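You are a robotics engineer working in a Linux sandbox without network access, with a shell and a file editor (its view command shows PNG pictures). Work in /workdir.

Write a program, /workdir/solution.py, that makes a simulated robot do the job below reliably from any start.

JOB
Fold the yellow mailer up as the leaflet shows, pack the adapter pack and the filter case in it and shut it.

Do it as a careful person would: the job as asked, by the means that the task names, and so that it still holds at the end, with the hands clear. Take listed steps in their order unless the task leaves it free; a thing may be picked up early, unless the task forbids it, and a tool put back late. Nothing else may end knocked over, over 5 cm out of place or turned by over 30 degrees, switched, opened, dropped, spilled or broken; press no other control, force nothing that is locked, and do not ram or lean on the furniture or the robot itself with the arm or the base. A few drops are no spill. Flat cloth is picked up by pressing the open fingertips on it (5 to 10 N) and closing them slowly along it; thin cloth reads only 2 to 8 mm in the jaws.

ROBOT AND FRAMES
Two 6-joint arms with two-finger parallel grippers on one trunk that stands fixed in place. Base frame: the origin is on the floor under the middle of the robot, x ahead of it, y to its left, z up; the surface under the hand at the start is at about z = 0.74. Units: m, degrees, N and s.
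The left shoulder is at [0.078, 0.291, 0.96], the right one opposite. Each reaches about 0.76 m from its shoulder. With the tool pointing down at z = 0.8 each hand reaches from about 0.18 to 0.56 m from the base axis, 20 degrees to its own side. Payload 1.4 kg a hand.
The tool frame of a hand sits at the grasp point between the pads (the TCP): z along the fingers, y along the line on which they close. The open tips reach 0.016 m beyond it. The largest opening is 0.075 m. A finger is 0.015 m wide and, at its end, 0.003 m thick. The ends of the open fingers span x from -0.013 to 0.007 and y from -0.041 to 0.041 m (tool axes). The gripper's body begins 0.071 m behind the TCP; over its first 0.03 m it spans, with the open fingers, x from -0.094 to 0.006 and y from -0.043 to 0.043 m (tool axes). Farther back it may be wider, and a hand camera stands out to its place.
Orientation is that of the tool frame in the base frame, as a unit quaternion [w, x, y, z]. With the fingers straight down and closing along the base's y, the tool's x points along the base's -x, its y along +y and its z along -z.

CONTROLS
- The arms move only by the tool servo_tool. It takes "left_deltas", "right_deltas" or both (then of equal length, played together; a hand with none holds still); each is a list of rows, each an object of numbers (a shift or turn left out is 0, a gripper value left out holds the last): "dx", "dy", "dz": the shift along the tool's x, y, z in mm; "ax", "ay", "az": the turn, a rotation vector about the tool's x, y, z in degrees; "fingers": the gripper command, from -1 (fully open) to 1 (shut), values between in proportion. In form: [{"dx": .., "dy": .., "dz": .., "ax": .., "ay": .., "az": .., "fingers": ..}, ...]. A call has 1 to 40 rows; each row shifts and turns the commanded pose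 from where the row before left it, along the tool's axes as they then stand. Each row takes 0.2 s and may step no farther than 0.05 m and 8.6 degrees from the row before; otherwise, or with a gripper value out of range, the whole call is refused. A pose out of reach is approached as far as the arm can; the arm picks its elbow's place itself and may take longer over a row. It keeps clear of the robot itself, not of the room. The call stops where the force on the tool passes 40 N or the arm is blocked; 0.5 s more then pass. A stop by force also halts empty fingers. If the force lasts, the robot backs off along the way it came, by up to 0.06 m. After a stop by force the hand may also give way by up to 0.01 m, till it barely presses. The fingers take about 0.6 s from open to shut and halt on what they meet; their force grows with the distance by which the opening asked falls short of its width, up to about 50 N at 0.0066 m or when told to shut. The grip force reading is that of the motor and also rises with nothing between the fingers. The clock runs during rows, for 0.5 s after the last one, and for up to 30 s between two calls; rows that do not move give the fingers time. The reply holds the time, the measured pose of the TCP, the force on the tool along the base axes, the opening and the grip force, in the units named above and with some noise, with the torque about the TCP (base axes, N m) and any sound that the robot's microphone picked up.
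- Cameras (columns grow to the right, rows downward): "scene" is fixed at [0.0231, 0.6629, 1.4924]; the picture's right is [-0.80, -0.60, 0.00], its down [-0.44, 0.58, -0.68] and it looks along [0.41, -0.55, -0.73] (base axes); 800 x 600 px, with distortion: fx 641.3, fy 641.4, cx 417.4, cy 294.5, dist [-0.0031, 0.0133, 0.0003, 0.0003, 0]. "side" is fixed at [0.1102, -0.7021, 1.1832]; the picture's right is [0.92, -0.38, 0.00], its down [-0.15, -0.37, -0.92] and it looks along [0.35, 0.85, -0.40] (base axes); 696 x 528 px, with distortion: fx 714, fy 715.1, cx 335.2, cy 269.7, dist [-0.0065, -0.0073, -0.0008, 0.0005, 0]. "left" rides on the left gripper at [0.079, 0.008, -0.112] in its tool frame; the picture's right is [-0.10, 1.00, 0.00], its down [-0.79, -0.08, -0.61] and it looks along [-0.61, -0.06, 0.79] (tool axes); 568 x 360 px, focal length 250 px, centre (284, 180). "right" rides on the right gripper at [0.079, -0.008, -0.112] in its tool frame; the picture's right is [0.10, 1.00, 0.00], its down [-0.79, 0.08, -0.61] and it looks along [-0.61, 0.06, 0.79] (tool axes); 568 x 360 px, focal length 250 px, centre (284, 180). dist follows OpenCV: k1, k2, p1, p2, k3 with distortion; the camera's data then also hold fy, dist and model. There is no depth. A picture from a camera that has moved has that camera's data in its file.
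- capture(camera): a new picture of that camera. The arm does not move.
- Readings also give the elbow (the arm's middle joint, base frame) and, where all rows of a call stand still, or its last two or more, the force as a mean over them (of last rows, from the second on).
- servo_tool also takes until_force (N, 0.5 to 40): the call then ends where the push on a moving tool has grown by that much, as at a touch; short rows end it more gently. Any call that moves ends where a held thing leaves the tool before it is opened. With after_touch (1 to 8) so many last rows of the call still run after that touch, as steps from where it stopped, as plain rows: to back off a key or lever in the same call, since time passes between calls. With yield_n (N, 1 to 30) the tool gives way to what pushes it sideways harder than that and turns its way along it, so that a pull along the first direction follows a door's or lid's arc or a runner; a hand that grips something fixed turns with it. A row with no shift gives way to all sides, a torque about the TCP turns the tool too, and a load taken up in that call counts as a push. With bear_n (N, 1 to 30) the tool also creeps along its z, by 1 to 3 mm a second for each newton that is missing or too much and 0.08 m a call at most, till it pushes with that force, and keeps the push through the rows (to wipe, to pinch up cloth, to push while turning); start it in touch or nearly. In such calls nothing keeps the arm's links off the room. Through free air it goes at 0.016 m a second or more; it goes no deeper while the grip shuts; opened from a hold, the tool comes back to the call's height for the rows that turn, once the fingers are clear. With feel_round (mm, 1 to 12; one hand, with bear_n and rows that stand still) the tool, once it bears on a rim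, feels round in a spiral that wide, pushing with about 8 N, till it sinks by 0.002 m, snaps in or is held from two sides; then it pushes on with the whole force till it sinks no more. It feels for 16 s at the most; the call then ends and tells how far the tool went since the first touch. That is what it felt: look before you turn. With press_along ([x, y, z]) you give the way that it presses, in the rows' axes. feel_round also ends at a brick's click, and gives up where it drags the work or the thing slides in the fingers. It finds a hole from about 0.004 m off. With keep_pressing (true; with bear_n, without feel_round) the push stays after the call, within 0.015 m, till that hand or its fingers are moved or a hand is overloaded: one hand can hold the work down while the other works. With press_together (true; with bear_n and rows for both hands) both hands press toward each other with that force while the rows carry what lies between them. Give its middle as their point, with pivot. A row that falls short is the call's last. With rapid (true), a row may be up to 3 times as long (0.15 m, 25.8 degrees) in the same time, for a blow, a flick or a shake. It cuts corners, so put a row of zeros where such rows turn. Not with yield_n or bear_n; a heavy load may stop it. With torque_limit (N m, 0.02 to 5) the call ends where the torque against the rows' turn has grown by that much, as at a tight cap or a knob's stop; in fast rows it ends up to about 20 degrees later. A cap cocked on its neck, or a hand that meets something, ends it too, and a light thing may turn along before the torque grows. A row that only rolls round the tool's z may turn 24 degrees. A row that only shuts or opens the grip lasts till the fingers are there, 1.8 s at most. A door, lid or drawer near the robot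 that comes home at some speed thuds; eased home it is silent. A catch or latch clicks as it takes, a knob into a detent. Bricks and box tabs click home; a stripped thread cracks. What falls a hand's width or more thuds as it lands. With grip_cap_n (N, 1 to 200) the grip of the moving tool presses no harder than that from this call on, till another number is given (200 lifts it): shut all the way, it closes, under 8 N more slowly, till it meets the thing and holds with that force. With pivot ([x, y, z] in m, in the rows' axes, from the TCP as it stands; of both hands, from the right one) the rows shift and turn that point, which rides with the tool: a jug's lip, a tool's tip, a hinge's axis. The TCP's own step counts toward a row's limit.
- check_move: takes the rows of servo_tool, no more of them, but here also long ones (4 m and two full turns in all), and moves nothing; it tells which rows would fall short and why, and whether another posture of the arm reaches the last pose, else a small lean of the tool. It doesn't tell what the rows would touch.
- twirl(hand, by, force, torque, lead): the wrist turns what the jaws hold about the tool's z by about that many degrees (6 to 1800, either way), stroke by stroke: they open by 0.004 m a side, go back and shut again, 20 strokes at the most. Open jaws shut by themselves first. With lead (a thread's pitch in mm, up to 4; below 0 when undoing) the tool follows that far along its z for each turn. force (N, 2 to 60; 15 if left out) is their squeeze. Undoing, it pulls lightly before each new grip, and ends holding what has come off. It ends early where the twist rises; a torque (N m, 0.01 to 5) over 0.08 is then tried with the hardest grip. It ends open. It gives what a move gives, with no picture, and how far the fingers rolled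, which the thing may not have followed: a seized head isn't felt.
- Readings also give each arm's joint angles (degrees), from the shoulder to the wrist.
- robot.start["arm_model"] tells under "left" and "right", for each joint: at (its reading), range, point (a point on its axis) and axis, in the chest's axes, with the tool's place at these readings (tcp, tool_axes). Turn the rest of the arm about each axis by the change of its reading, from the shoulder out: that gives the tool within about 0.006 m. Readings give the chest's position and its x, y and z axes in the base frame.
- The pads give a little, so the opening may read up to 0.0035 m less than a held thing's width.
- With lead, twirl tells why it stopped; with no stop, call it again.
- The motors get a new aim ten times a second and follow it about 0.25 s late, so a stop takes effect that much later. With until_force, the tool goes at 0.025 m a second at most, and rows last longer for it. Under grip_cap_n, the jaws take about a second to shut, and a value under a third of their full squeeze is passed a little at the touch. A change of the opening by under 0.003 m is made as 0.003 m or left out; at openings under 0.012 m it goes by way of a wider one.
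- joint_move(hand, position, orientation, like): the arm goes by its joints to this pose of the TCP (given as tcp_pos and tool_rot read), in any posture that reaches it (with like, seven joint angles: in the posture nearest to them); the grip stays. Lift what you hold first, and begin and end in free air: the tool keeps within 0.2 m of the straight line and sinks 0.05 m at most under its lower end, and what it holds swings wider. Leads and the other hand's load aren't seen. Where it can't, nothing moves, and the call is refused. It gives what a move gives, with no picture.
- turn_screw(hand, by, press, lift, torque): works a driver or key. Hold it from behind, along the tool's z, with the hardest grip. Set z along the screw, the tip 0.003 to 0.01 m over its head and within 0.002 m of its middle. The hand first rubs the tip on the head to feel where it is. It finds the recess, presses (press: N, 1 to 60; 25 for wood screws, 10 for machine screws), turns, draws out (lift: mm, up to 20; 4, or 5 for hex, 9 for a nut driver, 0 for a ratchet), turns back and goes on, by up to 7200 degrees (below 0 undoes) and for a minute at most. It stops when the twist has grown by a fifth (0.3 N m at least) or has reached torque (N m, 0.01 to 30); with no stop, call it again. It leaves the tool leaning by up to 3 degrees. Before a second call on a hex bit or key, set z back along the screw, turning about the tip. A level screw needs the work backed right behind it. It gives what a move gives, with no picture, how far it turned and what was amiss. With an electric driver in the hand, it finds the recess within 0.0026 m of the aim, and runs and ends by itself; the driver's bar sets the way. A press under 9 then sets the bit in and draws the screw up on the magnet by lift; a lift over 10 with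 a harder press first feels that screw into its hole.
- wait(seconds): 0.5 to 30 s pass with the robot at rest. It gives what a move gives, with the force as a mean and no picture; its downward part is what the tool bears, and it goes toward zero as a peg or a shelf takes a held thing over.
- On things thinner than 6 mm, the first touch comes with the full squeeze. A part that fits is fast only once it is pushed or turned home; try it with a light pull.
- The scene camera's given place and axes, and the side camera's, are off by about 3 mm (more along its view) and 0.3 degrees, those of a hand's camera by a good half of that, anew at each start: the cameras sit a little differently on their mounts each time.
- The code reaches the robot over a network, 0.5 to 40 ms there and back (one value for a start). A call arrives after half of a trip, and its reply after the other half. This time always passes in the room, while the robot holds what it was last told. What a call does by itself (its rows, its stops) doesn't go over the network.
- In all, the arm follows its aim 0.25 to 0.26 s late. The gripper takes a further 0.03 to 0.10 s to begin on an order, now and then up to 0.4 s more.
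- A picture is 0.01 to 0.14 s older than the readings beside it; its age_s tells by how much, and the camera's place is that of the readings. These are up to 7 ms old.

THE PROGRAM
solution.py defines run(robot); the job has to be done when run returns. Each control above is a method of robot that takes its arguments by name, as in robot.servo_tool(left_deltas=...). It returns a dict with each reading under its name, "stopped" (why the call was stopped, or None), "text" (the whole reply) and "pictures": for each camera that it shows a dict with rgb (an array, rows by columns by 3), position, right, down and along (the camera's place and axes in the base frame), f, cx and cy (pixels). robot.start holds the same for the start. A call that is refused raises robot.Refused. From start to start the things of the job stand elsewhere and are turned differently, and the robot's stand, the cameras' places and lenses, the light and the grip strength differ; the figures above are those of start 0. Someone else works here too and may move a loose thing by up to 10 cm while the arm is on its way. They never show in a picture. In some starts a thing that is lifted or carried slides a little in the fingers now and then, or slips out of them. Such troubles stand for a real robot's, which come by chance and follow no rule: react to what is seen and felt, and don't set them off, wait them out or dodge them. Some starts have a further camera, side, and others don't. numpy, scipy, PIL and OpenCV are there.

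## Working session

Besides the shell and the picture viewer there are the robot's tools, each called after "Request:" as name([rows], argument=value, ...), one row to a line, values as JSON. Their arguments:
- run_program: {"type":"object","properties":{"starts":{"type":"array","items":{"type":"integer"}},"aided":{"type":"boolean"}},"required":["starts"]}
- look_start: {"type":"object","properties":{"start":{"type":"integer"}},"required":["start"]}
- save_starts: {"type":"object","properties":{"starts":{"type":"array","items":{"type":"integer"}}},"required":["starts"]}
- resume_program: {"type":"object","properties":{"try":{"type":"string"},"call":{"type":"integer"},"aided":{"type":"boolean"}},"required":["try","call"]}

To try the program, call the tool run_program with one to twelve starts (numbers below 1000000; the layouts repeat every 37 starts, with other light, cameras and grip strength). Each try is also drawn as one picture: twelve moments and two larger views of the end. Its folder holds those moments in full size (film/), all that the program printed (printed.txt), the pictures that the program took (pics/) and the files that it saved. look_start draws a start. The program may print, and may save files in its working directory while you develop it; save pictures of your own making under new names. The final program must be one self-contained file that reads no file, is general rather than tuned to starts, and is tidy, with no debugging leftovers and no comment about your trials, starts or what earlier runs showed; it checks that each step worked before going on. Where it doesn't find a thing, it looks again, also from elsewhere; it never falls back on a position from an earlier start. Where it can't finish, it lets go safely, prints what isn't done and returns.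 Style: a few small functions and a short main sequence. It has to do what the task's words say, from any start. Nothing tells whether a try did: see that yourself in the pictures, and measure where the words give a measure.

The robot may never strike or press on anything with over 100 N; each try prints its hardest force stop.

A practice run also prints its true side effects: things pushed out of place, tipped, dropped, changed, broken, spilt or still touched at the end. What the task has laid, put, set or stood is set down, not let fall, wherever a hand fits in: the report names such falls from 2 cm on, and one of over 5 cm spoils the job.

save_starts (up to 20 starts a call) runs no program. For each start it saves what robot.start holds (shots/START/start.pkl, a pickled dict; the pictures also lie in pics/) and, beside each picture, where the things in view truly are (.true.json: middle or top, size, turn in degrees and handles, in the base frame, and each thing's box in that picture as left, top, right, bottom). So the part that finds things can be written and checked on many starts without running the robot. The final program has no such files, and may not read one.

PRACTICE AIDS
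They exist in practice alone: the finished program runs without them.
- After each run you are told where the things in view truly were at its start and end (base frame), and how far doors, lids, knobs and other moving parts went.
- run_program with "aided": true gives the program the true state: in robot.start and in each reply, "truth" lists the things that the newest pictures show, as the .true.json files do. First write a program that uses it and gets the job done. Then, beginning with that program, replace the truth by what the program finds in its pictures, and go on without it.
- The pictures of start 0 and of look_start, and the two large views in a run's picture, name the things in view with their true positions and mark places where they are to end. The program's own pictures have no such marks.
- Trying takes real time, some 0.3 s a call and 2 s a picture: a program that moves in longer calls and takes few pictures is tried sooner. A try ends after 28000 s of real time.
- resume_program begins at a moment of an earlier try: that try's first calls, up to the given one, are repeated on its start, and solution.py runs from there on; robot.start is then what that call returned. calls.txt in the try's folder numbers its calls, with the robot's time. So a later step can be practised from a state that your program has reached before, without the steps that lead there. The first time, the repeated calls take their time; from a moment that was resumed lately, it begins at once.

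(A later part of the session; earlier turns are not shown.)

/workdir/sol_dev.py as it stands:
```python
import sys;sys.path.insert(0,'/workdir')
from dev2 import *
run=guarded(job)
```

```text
truly, parts that move: yellow mailer left front ear turns from 90 (shut) to 0 (open) degrees: -0 at the start, -7.9 to 141.7 on the way, 89.5 at the end; yellow mailer front wall turns from 90 (shut) to 0 (open) degrees: 0 at the start, 0 to 138.7 on the way, 89.4 at the end; yellow mailer left outer wall turns from 90 (shut) to 0 (open) degrees: -0 at the start, -0 to 90.4 on the way, 89.6 at the end; yellow mailer left wall top turns from 90 (shut) to 0 (open) degrees: 0 at the start, -0.2 to 99 on the way, 83.4 at the end; yellow mailer left inner wall turns from 90 (shut) to 0 (open) degrees: 0 at the start, 0 to 109.7 on the way, 95.9 at the end; yellow mailer right front ear turns from 90 (shut) to 0 (open) degrees: -0 at the start, -7.9 to 143.7 on the way, 89.5 at the end; yellow mailer left back ear turns from 90 (shut) to 0 (open) degrees: 0 at the start, -54.8 to 138.5 on the way, 89.5 at the end; yellow mailer back wall turns from 90 (shut) to 0 (open) degrees: -0 at the start, -0.2 to 155.1 on the way, 91 at the end
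The mailer is folded, packed and shut.

start 2247: the program ran to its end; ended at 587 s after 291 calls; force stops 0; side effects: none; picture: runs/103_start2247/film.png
truly, at the start (base frame, m): yellow mailer middle [0.364, 0.107, 0.741], turned -107.0 degrees; adapter pack middle [0.314, -0.3, 0.753], turned -177.0 degrees; yellow mailer inside top [0.368, 0.106, 0.743], turned -107.0 degrees; filter case middle [0.31, -0.21, 0.752], turned -177.0 degrees; goods tray middle [0.312, -0.255, 0.746], turned -177.0 degrees; yellow mailer right front ear middle [0.25, 0.027, 0.741], turned to -0.0 degrees (shut 90.0, open 0.0); yellow mailer front wall middle [0.281, 0.133, 0.741], turned to 0.0 degrees (shut 90.0, open 0.0); yellow mailer right inner wall middle [0.31, -0.071, 0.741], turned to 0.0 degrees (shut 90.0, open 0.0); yellow mailer right outer wall middle [0.33, -0.006, 0.741], turned to -0.0 degrees (shut 90.0, open 0.0); yellow mailer right wall top middle [0.32, -0.039, 0.741], turned to 0.0 degrees (shut 90.0, open 0.0); yellow mailer right back ear middle [0.414, -0.023, 0.741], turned to 0.0 degrees (shut 90.0, open 0.0); yellow mailer left front ear middle [0.314, 0.237, 0.741], turned to -0.0 degrees (shut 90.0, open 0.0); yellow mailer back wall middle [0.447, 0.082, 0.741], turned to -0.0 degrees (shut 90.0, open 0.0); yellow mailer left outer wall middle [0.399, 0.221, 0.741], turned to -0.0 degrees (shut 90.0, open 0.0); yellow mailer right lid wing middle [0.501, -0.038, 0.741], turned to 0.0 degrees (shut 90.0, open 0.0); yellow mailer left wall top middle [0.408, 0.254, 0.741], turned to 0.0 degrees (shut 90.0, open 0.0)
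truly, at the end (base frame, m): yellow mailer middle [0.415, 0.142, 0.741], turned -83.0 degrees; adapter pack middle [0.408, 0.18, 0.752], turned 98.0 degrees; yellow mailer inside top [0.419, 0.142, 0.743], turned -83.0 degrees; filter case middle [0.42, 0.108, 0.751], turned 98.0 degrees; yellow mailer left wall top middle [0.405, 0.226, 0.803], turned to 83.4 degrees (shut 90.0, open 0.0); yellow mailer right wall top middle [0.425, 0.057, 0.803], turned to 82.2 degrees (shut 90.0, open 0.0); yellow mailer left front ear middle [0.373, 0.223, 0.771], turned to 89.5 degrees (shut 90.0, open 0.0); yellow mailer right front ear middle [0.393, 0.053, 0.771], turned to 89.5 degrees (shut 90.0, open 0.0); yellow mailer left outer wall middle [0.404, 0.23, 0.772], turned to 89.6 degrees (shut 90.0, open 0.0); yellow mailer right outer wall middle [0.425, 0.054, 0.772], turned to 89.6 degrees (shut 90.0, open 0.0); yellow mailer left lid wing middle [0.406, 0.219, 0.778], turned to 89.0 degrees (shut 90.0, open 0.0); yellow mailer right lid wing middle [0.424, 0.066, 0.778], turned to 91.5 degrees (shut 90.0, open 0.0); yellow mailer left inner wall middle [0.405, 0.223, 0.773], turned to 95.9 degrees (shut 90.0, open 0.0); yellow mailer right inner wall middle [0.424, 0.061, 0.773], turned to 97.0 degrees (shut 90.0, open 0.0); yellow mailer left back ear middle [0.435, 0.23, 0.77], turned to 89.5 degrees (shut 90.0, open 0.0); yellow mailer right back ear middle [0.456, 0.061, 0.77], turned to 89.5 degrees (shut 90.0, open 0.0)
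truly, parts that move: yellow mailer right front ear turns from 90 (shut) to 0 (open) degrees: -0 at the start, -12.8 to 142 on the way, 89.5 at the end; yellow mailer front wall turns from 90 (shut) to 0 (open) degrees: 0 at the start, 0 to 141.1 on the way, 89.2 at the end; yellow mailer right inner wall turns from 90 (shut) to 0 (open) degrees: 0 at the start, 0 to 104.2 on the way, 97 at the end; yellow mailer right outer wall turns from 90 (shut) to 0 (open) degrees: -0 at the start, -0.2 to 90.4 on the way, 89.6 at the end; yellow mailer right wall top turns from 90 (shut) to 0 (open) degrees: 0 at the start, -0.6 to 99.9 on the way, 82.2 at the end; yellow mailer right back ear turns from 90 (shut) to 0 (open) degrees: 0 at the start, -57.2 to 141.5 on the way, 89.5 at the end; yellow mailer left front ear turns from 90 (shut) to 0 (open) degrees: -0 at the start, -12.8 to 142.7 on the way, 89.5 at the end; yellow mailer back wall turns from 90 (shut) to 0 (open) degrees: -0 at the start, -0.9 to 155.8 on the way, 91.2 at the end
The mailer is folded, packed and shut.
```

```bash
cd /workdir && cp sol_dev.py solution.py; ls runs/103_start2224 runs/103_start2224/film; ls runs/103_start2224/pics | head -8; ls runs/103_start2224/pics | wc -l
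```

```text
runs/103_start2224:
calls.txt
film
film.png
pics
printed.txt
solution.py

runs/103_start2224/film:
00_0s.png
01_22s.png
02_48s.png
03_83s.png
04_109s.png
05_136s.png
06_177s.png
07_225s.png
08_287s.png
09_404s.png
10_507s.png
11_634s.png
000_left.json
000_left.png
000_right.json
000_right.png
000_scene.json
000_scene.png
000_side.json
000_side.png
144
```

Request:
run_program(starts=[2240,2251,2224], aided=true)

```text
start 2240: the program ran to its end; ended at 731 s after 393 calls; force stops 1, the hardest at 40 N; side effects: none; picture: runs/104_start2240/film.png
truly, at the start (base frame, m): yellow mailer middle [0.402, 0.088, 0.741], turned -115.0 degrees; adapter pack middle [0.421, -0.221, 0.753], turned -84.0 degrees; yellow mailer inside top [0.405, 0.087, 0.743], turned -115.0 degrees; filter case middle [0.331, -0.23, 0.752], turned -84.0 degrees; goods tray middle [0.376, -0.225, 0.746], turned -84.0 degrees; yellow mailer right inner wall middle [0.323, -0.08, 0.741], turned to 0.0 degrees (shut 90.0, open 0.0); yellow mailer right wall top middle [0.337, -0.05, 0.741], turned to 0.0 degrees (shut 90.0, open 0.0); yellow mailer right back ear middle [0.433, -0.048, 0.741], turned to 0.0 degrees (shut 90.0, open 0.0); yellow mailer right outer wall middle [0.351, -0.019, 0.741], turned to -0.0 degrees (shut 90.0, open 0.0); yellow mailer right lid wing middle [0.516, -0.075, 0.741], turned to 0.0 degrees (shut 90.0, open 0.0); yellow mailer right front ear middle [0.278, 0.025, 0.741], turned to -0.0 degrees (shut 90.0, open 0.0); yellow mailer left front ear middle [0.371, 0.224, 0.741], turned to -0.0 degrees (shut 90.0, open 0.0); yellow mailer back wall middle [0.481, 0.051, 0.741], turned to -0.0 degrees (shut 90.0,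 open 0.0); yellow mailer lid middle [0.558, 0.015, 0.741], turned to -0.0 degrees (shut 90.0, open 0.0); yellow mailer left inner wall middle [0.481, 0.257, 0.741], turned to 0.0 degrees (shut 90.0, open 0.0); yellow mailer front wall middle [0.323, 0.125, 0.741], turned to 0.0 degrees (shut 90.0, open 0.0)
truly, at the end (base frame, m): yellow mailer middle [0.407, 0.148, 0.741], turned -80.0 degrees; adapter pack middle [0.396, 0.182, 0.752], turned -78.0 degrees; yellow mailer inside top [0.411, 0.148, 0.743], turned -80.0 degrees; filter case middle [0.409, 0.113, 0.751], turned -168.0 degrees; yellow mailer left wall top middle [0.393, 0.232, 0.803], turned to 83.7 degrees (shut 90.0, open 0.0); yellow mailer right wall top middle [0.421, 0.064, 0.803], turned to 82.3 degrees (shut 90.0, open 0.0); yellow mailer left front ear middle [0.361, 0.226, 0.771], turned to 89.5 degrees (shut 90.0, open 0.0); yellow mailer right front ear middle [0.389, 0.058, 0.771], turned to 89.5 degrees (shut 90.0, open 0.0); yellow mailer left outer wall middle [0.392, 0.235, 0.772], turned to 89.6 degrees (shut 90.0, open 0.0); yellow mailer left lid wing middle [0.395, 0.223, 0.778], turned to 90.8 degrees (shut 90.0, open 0.0); yellow mailer right outer wall middle [0.421, 0.06, 0.772], turned to 89.6 degrees (shut 90.0, open 0.0); yellow mailer left inner wall middle [0.393, 0.228, 0.773], turned to 95.6 degrees (shut 90.0, open 0.0); yellow mailer right lid wing middle [0.42, 0.073, 0.778], turned to 93.4 degrees (shut 90.0, open 0.0); yellow mailer right inner wall middle [0.42, 0.067, 0.773], turned to 97.0 degrees (shut 90.0, open 0.0); yellow mailer left back ear middle [0.423, 0.237, 0.77], turned to 89.5 degrees (shut 90.0, open 0.0); yellow mailer right back ear middle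 [0.451, 0.069, 0.77], turned to 89.5 degrees (shut 90.0, open 0.0)
truly, parts that move: yellow mailer right inner wall turns from 90 (shut) to 0 (open) degrees: 0 at the start, 0 to 109.8 on the way, 97 at the end; yellow mailer right wall top turns from 90 (shut) to 0 (open) degrees: 0 at the start, -0.5 to 99.6 on the way, 82.3 at the end; yellow mailer right back ear turns from 90 (shut) to 0 (open) degrees: 0 at the start, -56.1 to 143.1 on the way, 89.5 at the end; yellow mailer right outer wall turns from 90 (shut) to 0 (open) degrees: -0 at the start, -0.2 to 90.4 on the way, 89.6 at the end; yellow mailer right lid wing turns from 90 (shut) to 0 (open) degrees: 0 at the start, 0 to 156.7 on the way, 93.4 at the end; yellow mailer right front ear turns from 90 (shut) to 0 (open) degrees: -0 at the start, -16.3 to 137.9 on the way, 89.5 at the end; yellow mailer left front ear turns from 90 (shut) to 0 (open) degrees: -0 at the start, -16.3 to 142.8 on the way, 89.5 at the end; yellow mailer back wall turns from 90 (shut) to 0 (open) degrees: -0 at the start, -0.4 to 155.4 on the way, 91.2 at the end
  solved 1.6 [5, 5] [401.9  88.2 -25.4] [402.  88. -25.]
  !STOP 44 drag stopped in row 10 (left hand): the force on the tool passed its limit at 40 N (the readings are from
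slide the mailer within reach x9
  solved 2.0 [5, 5] [396.2 139.7   5.2] [395. 140.   5.]
  !STOP 276 roll_side stopped in row 7 (right hand): the held thing left the tool; the commanded pose is now the measured 
  !STOP 384 shut_lid stopped in row 1 (left hand): the held thing left the tool; the commanded pose is now the measured o

start 2251: the program ran to its end; ended at 638 s after 313 calls; force stops 0; side effects: none; picture: runs/104_start2251/film.png
truly, at the start (base frame, m): yellow mailer middle [0.318, 0.261, 0.741], turned -56.0 degrees; adapter pack middle [0.538, -0.079, 0.753], turned -115.0 degrees; yellow mailer inside top [0.321, 0.263, 0.743], turned -56.0 degrees; filter case middle [0.456, -0.041, 0.752], turned -115.0 degrees; yellow mailer front wall middle [0.246, 0.213, 0.741], turned to 0.0 degrees (shut 90.0, open 0.0); yellow mailer back wall middle [0.39, 0.309, 0.741], turned to -0.0 degrees (shut 90.0, open 0.0); yellow mailer left outer wall middle [0.252, 0.36, 0.741], turned to -0.0 degrees (shut 90.0, open 0.0); yellow mailer left front ear middle [0.186, 0.305, 0.741], turned to -0.0 degrees (shut 90.0, open 0.0); yellow mailer right outer wall middle [0.384, 0.162, 0.741], turned to -0.0 degrees (shut 90.0, open 0.0); yellow mailer left back ear middle [0.328, 0.4, 0.741], turned to 0.0 degrees (shut 90.0, open 0.0); yellow mailer left wall top middle [0.233, 0.388, 0.741], turned to 0.0 degrees (shut 90.0, open 0.0); yellow mailer right front ear middle [0.307, 0.122, 0.741], turned to -0.0 degrees (shut 90.0, open 0.0); yellow mailer right back ear middle [0.45, 0.217, 0.741], turned to 0.0 degrees (shut 90.0, open 0.0); yellow mailer right wall top middle [0.402, 0.134, 0.741], turned to 0.0 degrees (shut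 90.0, open 0.0); yellow mailer left inner wall middle [0.215, 0.416, 0.741], turned to 0.0 degrees (shut 90.0, open 0.0); yellow mailer lid middle [0.462, 0.356, 0.741], turned to -0.0 degrees (shut 90.0, open 0.0)
truly, at the end (base frame, m): yellow mailer middle [0.406, 0.138, 0.741], turned -83.0 degrees; adapter pack middle [0.396, 0.173, 0.752], turned -82.0 degrees; yellow mailer inside top [0.41, 0.138, 0.743], turned -83.0 degrees; filter case middle [0.411, 0.102, 0.751], turned -172.0 degrees; yellow mailer left wall top middle [0.395, 0.222, 0.803], turned to 83.1 degrees (shut 90.0, open 0.0); yellow mailer right wall top middle [0.417, 0.053, 0.803], turned to 83.3 degrees (shut 90.0, open 0.0); yellow mailer left front ear middle [0.364, 0.218, 0.771], turned to 89.5 degrees (shut 90.0, open 0.0); yellow mailer right front ear middle [0.385, 0.049, 0.771], turned to 89.5 degrees (shut 90.0, open 0.0); yellow mailer left outer wall middle [0.395, 0.226, 0.772], turned to 89.6 degrees (shut 90.0, open 0.0); yellow mailer right outer wall middle [0.417, 0.05, 0.772], turned to 89.6 degrees (shut 90.0, open 0.0); yellow mailer left lid wing middle [0.397, 0.214, 0.778], turned to 91.0 degrees (shut 90.0, open 0.0); yellow mailer left inner wall middle [0.396, 0.219, 0.773], turned to 96.2 degrees (shut 90.0, open 0.0); yellow mailer right lid wing middle [0.416, 0.062, 0.778], turned to 90.7 degrees (shut 90.0, open 0.0); yellow mailer right inner wall middle [0.416, 0.057, 0.773], turned to 96.0 degrees (shut 90.0, open 0.0); yellow mailer left back ear middle [0.426, 0.226, 0.77], turned to 89.5 degrees (shut 90.0, open 0.0); yellow mailer right back ear middle [0.448, 0.057, 0.77], turned to 89.5 degrees (shut 90.0, open 0.0)
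truly, parts that move: yellow mailer front wall turns from 90 (shut) to 0 (open) degrees: 0 at the start, 0 to 138.5 on the way, 89.2 at the end; yellow mailer back wall turns from 90 (shut) to 0 (open) degrees: -0 at the start, -0.6 to 154.5 on the way, 91.2 at the end; yellow mailer left outer wall turns from 90 (shut) to 0 (open) degrees: -0 at the start, -0 to 90.4 on the way, 89.6 at the end; yellow mailer left front ear turns from 90 (shut) to 0 (open) degrees: -0 at the start, -7.5 to 142.4 on the way, 89.5 at the end; yellow mailer right outer wall turns from 90 (shut) to 0 (open) degrees: -0 at the start, -0.1 to 90.4 on the way, 89.6 at the end; yellow mailer left back ear turns from 90 (shut) to 0 (open) degrees: 0 at the start, -53 to 136.3 on the way, 89.5 at the end; yellow mailer left wall top turns from 90 (shut) to 0 (open) degrees: 0 at the start, -0.3 to 98.4 on the way, 83.1 at the end; yellow mailer right front ear turns from 90 (shut) to 0 (open) degrees: -0 at the start, -7.5 to 144.7 on the way, 89.5 at the end
  solved 2.4 [5, 5] [316.2 265.7  34.1] [318. 261.  34.]
slide the mailer within reach x3
  solved 2.5 [5, 5] [397.9 261.   13.6] [400. 254.  13.]

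start 2224: the program ran to its end; ended at 686 s after 356 calls; force stops 0; side effects: none; picture: runs/104_start2224/film.png
truly, at the start (base frame, m): yellow mailer middle [0.317, 0.136, 0.741], turned -151.0 degrees; adapter pack middle [0.286, -0.217, 0.753], turned 14.0 degrees; yellow mailer inside top [0.319, 0.133, 0.743], turned -151.0 degrees; filter case middle [0.308, -0.305, 0.752], turned 14.0 degrees; yellow mailer back wall middle [0.36, 0.06, 0.741], turned to -0.0 degrees (shut 90.0, open 0.0); yellow mailer front wall middle [0.275, 0.212, 0.741], turned to 0.0 degrees (shut 90.0, open 0.0); yellow mailer right outer wall middle [0.214, 0.078, 0.741], turned to -0.0 degrees (shut 90.0, open 0.0); yellow mailer right back ear middle [0.264, 0.007, 0.741], turned to 0.0 degrees (shut 90.0, open 0.0); yellow mailer left outer wall middle [0.421, 0.194, 0.741], turned to -0.0 degrees (shut 90.0, open 0.0); yellow mailer right front ear middle [0.179, 0.157, 0.741], turned to -0.0 degrees (shut 90.0, open 0.0); yellow mailer right wall top middle [0.184, 0.061, 0.741], turned to 0.0 degrees (shut 90.0, open 0.0); yellow mailer left back ear middle [0.455, 0.115, 0.741], turned to 0.0 degrees (shut 90.0, open 0.0); yellow mailer left front ear middle [0.371, 0.265, 0.741], turned to -0.0 degrees (shut 90.0, open 0.0); yellow mailer right lid wing middle [0.316, -0.064, 0.741], turned to 0.0 degrees (shut 90.0, open 0.0); goods tray middle [0.297, -0.261, 0.746], turned 14.0 degrees; yellow mailer left wall top middle [0.45, 0.211, 0.741], turned to 0.0 degrees (shut 90.0, open 0.0)
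truly, at the end (base frame, m): yellow mailer middle [0.4, 0.138, 0.741], turned -81.0 degrees; adapter pack middle [0.39, 0.175, 0.752], turned -78.0 degrees; yellow mailer inside top [0.404, 0.138, 0.743], turned -81.0 degrees; filter case middle [0.401, 0.104, 0.751], turned 99.0 degrees; yellow mailer left wall top middle [0.387, 0.222, 0.803], turned to 83.3 degrees (shut 90.0, open 0.0); yellow mailer right wall top middle [0.413, 0.054, 0.803], turned to 82.9 degrees (shut 90.0, open 0.0); yellow mailer left front ear middle [0.355, 0.217, 0.771], turned to 89.5 degrees (shut 90.0, open 0.0); yellow mailer right front ear middle [0.382, 0.049, 0.771], turned to 89.5 degrees (shut 90.0, open 0.0); yellow mailer left outer wall middle [0.386, 0.225, 0.772], turned to 89.6 degrees (shut 90.0, open 0.0); yellow mailer left lid wing middle [0.388, 0.214, 0.778], turned to 89.0 degrees (shut 90.0, open 0.0); yellow mailer left inner wall middle [0.387, 0.218, 0.773], turned to 95.9 degrees (shut 90.0, open 0.0); yellow mailer right outer wall middle [0.414, 0.05, 0.772], turned to 89.6 degrees (shut 90.0, open 0.0); yellow mailer right lid wing middle [0.412, 0.063, 0.778], turned to 92.9 degrees (shut 90.0, open 0.0); yellow mailer right inner wall middle [0.413, 0.057, 0.773], turned to 96.4 degrees (shut 90.0, open 0.0); yellow mailer left back ear middle [0.417, 0.227, 0.77], turned to 89.5 degrees (shut 90.0, open 0.0); yellow mailer right back ear middle [0.444, 0.059, 0.77], turned to 89.5 degrees (shut 90.0, open 0.0)
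truly, parts that move: yellow mailer back wall turns from 90 (shut) to 0 (open) degrees: -0 at the start, -0.6 to 155.6 on the way, 91.2 at the end; yellow mailer front wall turns from 90 (shut) to 0 (open) degrees: 0 at the start, -0.1 to 141.1 on the way, 89.2 at the end; yellow mailer right outer wall turns from 90 (shut) to 0 (open) degrees: -0 at the start, -0.1 to 90.4 on the way, 89.6 at the end; yellow mailer right back ear turns from 90 (shut) to 0 (open) degrees: 0 at the start, -56.6 to 140.4 on the way, 89.5 at the end; yellow mailer left outer wall turns from 90 (shut) to 0 (open) degrees: -0 at the start, -0 to 90.4 on the way, 89.6 at the end; yellow mailer right front ear turns from 90 (shut) to 0 (open) degrees: -0 at the start, -12.9 to 144.5 on the way, 89.5 at the end; yellow mailer right wall top turns from 90 (shut) to 0 (open) degrees: 0 at the start, -0.6 to 99.3 on the way, 82.9 at the end; yellow mailer left back ear turns from 90 (shut) to 0 (open) degrees: 0 at the start, -56.8 to 139.4 on the way, 89.5 at the end
  solved 1.9 [5, 5] [315.4 137.9 -60.6] [317. 136. -61.]
slide the mailer within reach x5
  solved 1.9 [5, 5] [362.4 148.8   8.3] [364. 145.   8.]
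  !STOP 245 bring stopped in row 10 (right hand): the held thing left the tool; the commanded pose is now the measured
pack the adapter pack: the arm stopped: stopped in row 10 (right hand): the held thing left the tool; the commanded pose is now the measured one
pack the adapter pack x2
  !STOP 347 shut_lid stopped in row 4 (left hand): the held thing left the tool; the commanded pose is now the measured o
```

View /workdir/runs/103_start2224/film.png

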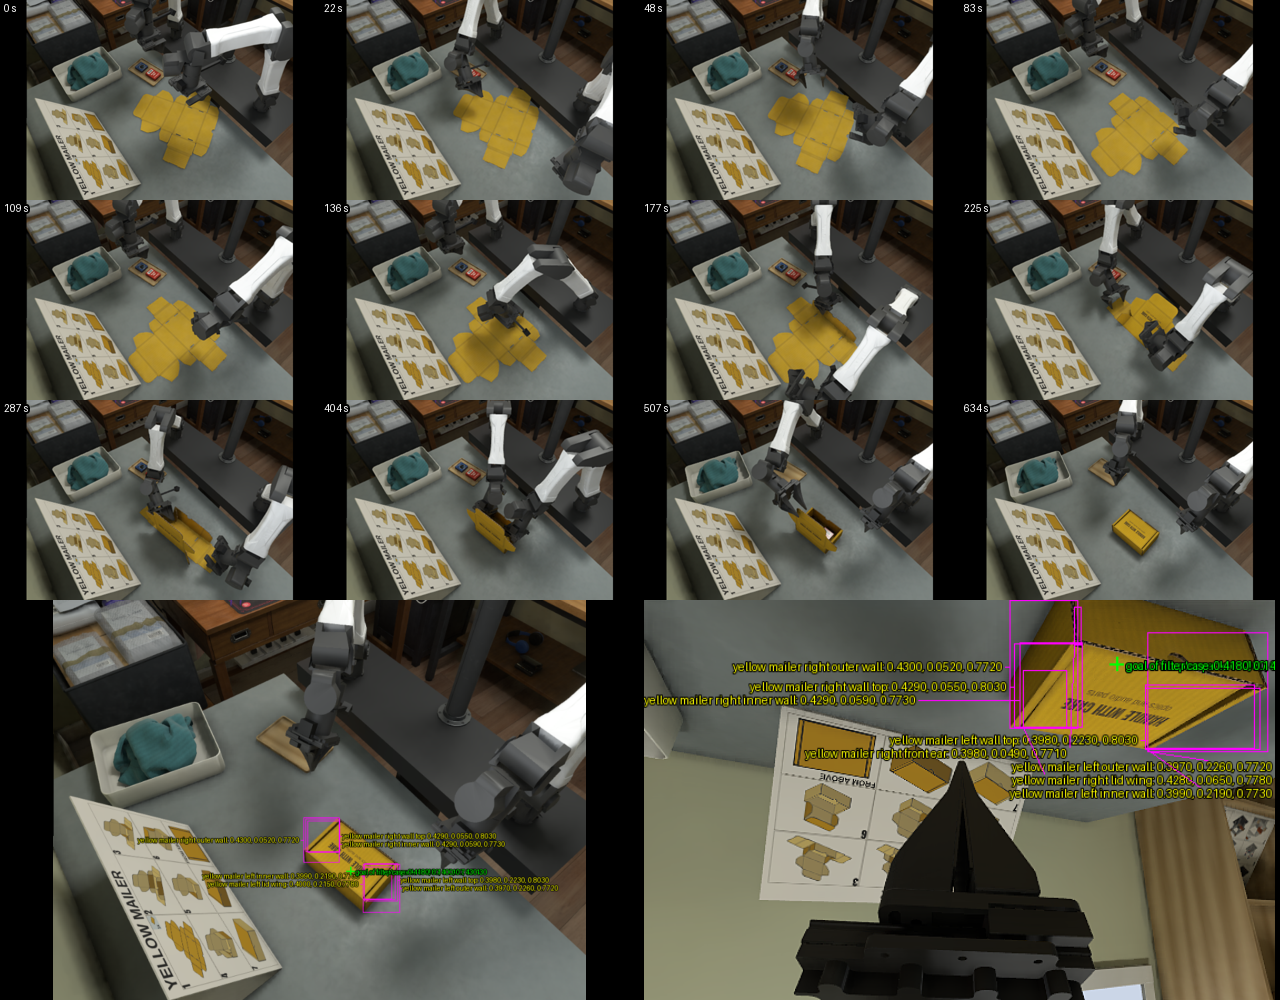

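```bash
cd /workdir && ls && wc -l src/*.py && cat src/g_pack.py
```

```text
__pycache__
blank0.py
build.py
cal1.pkl
cal1.py
cal2.py
cal3.py
cal34.pkl
cal4.py
caps.pkl
caps.py
core.py
dev.py
dev2.py
dry.py
dry2.py
e1.py
e2.py
env.py
feas.py
feas2.py
feas3.py
final.py
geo.py
gv.py
jumps.py
kin.py
lab.py
lib0.py
log.pkl
marks
marks.pkl
old
p1.py
p10.py
p11.py
p12.py
p13.py
p14.py
p15.py
p16.py
p17.py
p18.py
p2.py
p3.py
p4.py
p5.py
p6.py
p7.py
p8.py
p9.py
pics
plan.py
runs
shots
sight34.pkl
sol_dev.py
solution.py
sp.npy
src
start0
state.pkl
stiff.py
stubs.py
sub.py
t1.py
t2.py
t_cal.py
t_cmp.py
t_col.py
t_f0.py
t_f15.py
t_f15b.py
t_find.py
t_good.py
t_good2.py
t_good3.py
t_lid.py
t_loc.py
t_map.py
t_sur.py
t_view.py
t_yel.py
tab.py
top.py
tp.py
v
  178 src/a_model.py
  225 src/b_see.py
  277 src/c_arms.py
   82 src/d_look.py
  130 src/e_place.py
  243 src/f_fold.py
  204 src/g_pack.py
   96 src/h_lid.py
   84 src/i_main.py
 1519 total
# ---------------------------------------------------------------- the goods

# name: length, width and height, and the place across the mailer where it goes
GOODS = {'adapter pack': ((72, 52, 18), 35), 'filter case': ((56, 56, 17), -35)}
GOODS_VIEWS = [at(430, 330, 240, -90, 0, 0, OPEN), at(430, 170, 240, -90, 0, 0, OPEN), at(340, 250, 240, -20, 0, 0, OPEN),
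               at(500, 300, 200, -70, 0, 0, OPEN), at(360, 390, 240, -90, 0, 0, OPEN), at(380, 60, 260, -90, 0, 0, OPEN)]
GRASP, UPRIGHT = at(3, 0, 9, 0, 33, 0, OPEN), at(0, 0, 9, 0, -8, 0, OPEN)
BESIDE_BOX = changed(GRASP, y=155, z=85, gap=0)
# the room that the open fingers, the gripper's body and the camera take, in the tool's frame
HAND_PARTS = np.array([[(-18, -46, -71), (12, 46, 20)], [(-100, -48, -230), (12, 48, -66)], [(0, -35, -140), (105, 35, -85)]])


def good_corners(name):
    length, width, height = GOODS[name][0]
    return grid((-length / 2, length / 2), (-width / 2, width / 2), (3.5, 3.5 + height))


def colour_patches(picture, name):
    """Convex outlines of what has the pack's red or the case's blue; the grey table is the measure of the light."""
    pixel = picture.pixels(grid(range(250, 650, 10), range(-400, 400, 10), [TABLE]))
    colours = np.stack([sample(c, pixel) for c in cv2.split(picture.rgb)], -1)[sample(picture.unhidden, pixel, 0) > 0.99]
    r, g, b = np.moveaxis(picture.rgb / np.median(colours[np.ptp(colours, axis=1) < 0.3 * colours.max(1)], 0), -1, 0)
    tint = np.sqrt(r / (g + 0.04) * (r - g > 3 * abs(g - b))) if name == 'adapter pack' else b / (np.maximum(r, g) + 0.025)
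    vivid = np.float32(tint > 1.06)[::2, ::2].copy()
    for level in (0.85, 1.08, 1.17, 1.3):
        mask = cv2.morphologyEx(np.uint8(tint > level), cv2.MORPH_OPEN, np.ones((2, 2)))
        mask = cv2.morphologyEx(mask, cv2.MORPH_CLOSE, np.ones((7, 7)))
        for contour in cv2.findContours(mask, cv2.RETR_LIST, cv2.CHAIN_APPROX_SIMPLE)[0]:
            hull = np.float32(cv2.convexHull(contour)[:, 0]) - 0.5
            if 300 < cv2.contourArea(hull) < min(20000, 40 * covered(vivid, [hull])):
                yield hull


def see_good(picture, name):
    """The place where a patch of the good's colour, size and shape lies in the picture; or None."""
    def overlap(place):
        outline = cv2.convexHull(np.float32(picture.pixels(apply(on_table(*place), shape))))
        shared = cv2.intersectConvexConvex(patch, outline)[0]
        return shared / (cv2.contourArea(patch) + cv2.contourArea(outline) - shared)

    shapes = [good_corners(name)] + ([grid((-25.5, 25.5), (-25.5, 25.5), [20.5])] if name == 'filter case' else [])
    best, found = 0.78, None
    for patch in colour_patches(picture, name):
        for shape in shapes:
            x, y = picture.on_plane(cv2.minAreaRect(patch)[0], TABLE + shape[:, 2].mean())
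            if 180 < x < 780 and abs(y) < 560:
                place = climb(overlap, grid([x], [y], range(0, 180, 20)), [6, 6, 12], 5)
                if overlap(place) > best:
                    best, found = overlap(place), place
    return found


def see_packed(cell, name):
    """Look into the mailer: the place of this good if it is there, or None."""
    view = at(-20, 10, 130, -90, -8, 0, OPEN)
    park(cell, cell.right)
    cell.move({cell.left: [changed(view, x=-40, y=110)] + [view] * 3})
    place = see_good(cell.look(cell.left), name)
    cell.move({cell.left: [changed(view, x=-40, y=110), FAR_VIEW]})
    return place if place is not None and (abs(apply(inv(cell.mailer.frame), (*place[:2], TABLE))) < (55, 85, 1)).all() else None


def find_good(cell, name):
    for view in GOODS_VIEWS:
        cell.move({cell.right: [view] * 3}, frame=WORLD)
        place = see_good(cell.look(cell.right), name)
        if place is not None:
            return place
    raise Failed(f'the {name} is not to be found')


def awkwardness(cell, frame, stop):
    """How far the right hand must lean to reach this stop, and how far it comes too near the robot or the mailer."""
    T = frame @ tool_pose(stop * cell.right.mirror)
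    reached = forward(-1, within_reach(-1, T, TIP))
    nearest = apply(reached, grid([-20, 100], (-30, 30), (-71, -135)))[:, 0].min()
    card = apply(inv(reached) @ cell.mailer.frame, cell.mailer.rim())[:, None]
    touched = ((card > HAND_PARTS[:, 0]) & (card < HAND_PARTS[:, 1])).all(2).sum()
    return np.linalg.norm(rotvec(T[:3, :3].T @ reached[:3, :3])) + max(175 - nearest, 0) + 4 * np.sqrt(touched)


def best_grasp(cell, name, place):
    """The easiest way to take a good: one of its frames that look alike, and the leaning or the upright stop."""
    def cost(grasp):
        frame, stop = grasp
        return awkwardness(cell, frame, stop) + 12 * (stop is UPRIGHT) + 0.02 * abs(wrap(place_of(frame)[2] - 25))

    frames = [on_table(*place[:2], place[2] + a) for a in range(0, 360, 180 if name == 'adapter pack' else 90)]
    for frame, stop in sorted(((frame, stop) for frame in frames for stop in (GRASP, UPRIGHT)), key=cost):
        if cost((frame, stop)) < 60 and cell.can_reach(cell.right, [above(stop, 130), stop], frame):
            return frame, stop
    raise Failed(f'there is no getting at the {name}')


def holds(cell, name):
    return abs(cell.gap(cell.right) - GOODS[name][0][1]) < 6


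def grip(cell, name, frame, stop):
    cell.move({cell.right: [above(stop, 35), stop, stop]}, speed=100, frame=frame)
    cell.move({cell.right: [changed(stop, gap=0)] * 5}, frame=frame, grip_cap_n=25)
    if not holds(cell, name):
        raise Failed(f'the {name} is not in the fingers')
    return frame, changed(stop, gap=0)


def pick(cell, name):
    """Find a good, look again from close by and grip it. Gives its frame and the stop."""
    hand, place = cell.right, find_good(cell, name)
    for _ in range(4):
        frame, stop = best_grasp(cell, name, place)
        view = behind(changed(stop, pitch=min(stop[4], 10)), 100)
        cell.move({hand: [above(view, 30)] + [view] * 3}, frame=frame)
        seen = see_good(cell.look(hand), name)
        still = seen is not None and np.linalg.norm((seen - place)[:2]) < 15 and abs(wrap(seen[2] - place[2], 90)) < 12
        place = find_good(cell, name) if seen is None else seen
        if still:
            return grip(cell, name, on_table(*place[:2], place_of(frame)[2] + wrap(place[2] - place_of(frame)[2], 90)), stop)
    raise Failed(f'the {name} does not keep its place')


def set_down(cell, frame, stop, height):
    cell.move({cell.right: [above(stop, height), stop, stop]}, speed=80, frame=frame)
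    cell.move({cell.right: [changed(stop, gap=OPEN)] * 3 + [changed(above(stop, 110), gap=OPEN)]}, frame=frame, may_slip=True)


def turn_good(cell, frame, stop):
    """Set the good down again, turned and if need be shifted so that the leaning hand can take it."""
    def cost(step):
        turned = on_table(*step + (*frame[:2, 3], 0))
        return (awkwardness(cell, turned, GRASP) + awkwardness(cell, turned, UPRIGHT)
                + 0.15 * np.linalg.norm(step[:2]) + 0.02 * abs(step[2] - 80))

    step = min(grid((-25, 0, 25), (-50, -25, 0), range(-10, 111, 30)), key=cost)
    cell.move({cell.right: [above(stop, 4)]}, speed=60, frame=frame)
    set_down(cell, on_table(*step + (*frame[:2, 3], 0)), stop, 4)


def set_in(cell, name):
    """Lower the good in the hand to its place in the mailer, tilted so that the hand clears the side wall."""
    hand, ((_, width, _), y) = cell.right, GOODS[name]
    down = carried(changed(GRASP, x=5, y=-y, z=13, gap=0), about((5, -y, 13), X, -y / 3))
    cell.move({hand: [above(down, 72), above(down, 45)]})
    if not holds(cell, name) or cell.tip(hand)[2] > down[2] + 53:
        raise Failed(f'the {name} does not go in')
    cell.move({hand: [down, down]}, speed=80)
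    cell.laid.add(name)
    loose = changed(down, gap=width + 9)
    cell.move({hand: [loose] * 3}, may_slip=True)
    cell.move({hand: [loose, changed(loose, x=-10, z=95), changed(BESIDE_BOX, x=-30, z=120, gap=OPEN)]}, may_slip=True)


def bring(cell, name):
    """Take a good from the table to the mailer. If that fails while it is held, put it back."""
    hand = cell.right
    for _ in range(3):
        frame, stop = pick(cell, name)
        if stop[4] == GRASP[4]:
            break
        turn_good(cell, frame, stop)
    else:
        raise Failed(f'the {name} lies awkwardly')
    way_in = [changed(BESIDE_BOX, y=max(cell.tip(hand)[1], 200), z=40), changed(BESIDE_BOX, z=40)]
    try:
        cell.move({hand: [above(stop, 30)]}, frame=frame)
        cell.move({hand: way_in})
        survey(cell, hands=[cell.left])
        if not in_place(cell, 3):
            raise Failed('the mailer has shifted')
        cell.move({hand: [BESIDE_BOX]})
        set_in(cell, name)
    except Failed:
        if holds(cell, name):
            cell.move({hand: [changed(cell.tip(hand), z=BESIDE_BOX[2], gap=0), BESIDE_BOX] + way_in[::-1]}, may_slip=True)
            set_down(cell, frame, stop, 30)
        raise


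def set_straight(cell, name, place):
    """Lift a good that has fallen into the mailer, or lies in the way of the lid's flaps, and set it in again."""
    askew = wrap(place[2] - place_of(cell.mailer.frame)[2], 180 if name == 'adapter pack' else 90)
    if abs(askew) > 35:
        raise Failed(f'the {name} lies crosswise in the mailer')
    frame, stop = on_table(*place[:2], place_of(cell.mailer.frame)[2] + askew), changed(GRASP, gap=GOODS[name][0][1] + 14)
    cell.move({cell.right: [changed(stop, x=-20, y=150, z=100)]})
    cell.move({cell.right: [above(stop, 80)]}, frame=frame)
    cell.move({cell.right: [above(grip(cell, name, frame, stop)[1], 30)]}, speed=80, frame=frame)
    set_in(cell, name)


def pack(cell, name):
    if cell.inside[name] is None:
        bring(cell, name)
    else:
        set_straight(cell, name, cell.inside[name])


def is_packed(cell, name):
    """Look whether the good lies in the mailer, set down by the hand and clear of where the lid's flaps will go."""
    place = cell.inside[name] = see_packed(cell, name)
    if place is None:
        return False
    x, y, _ = apply(inv(cell.mailer.frame) @ on_table(*place), good_corners(name)).T
    return name in cell.laid and x.min() > -48 and x.max() < 62 and abs(y).max() < 76
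```

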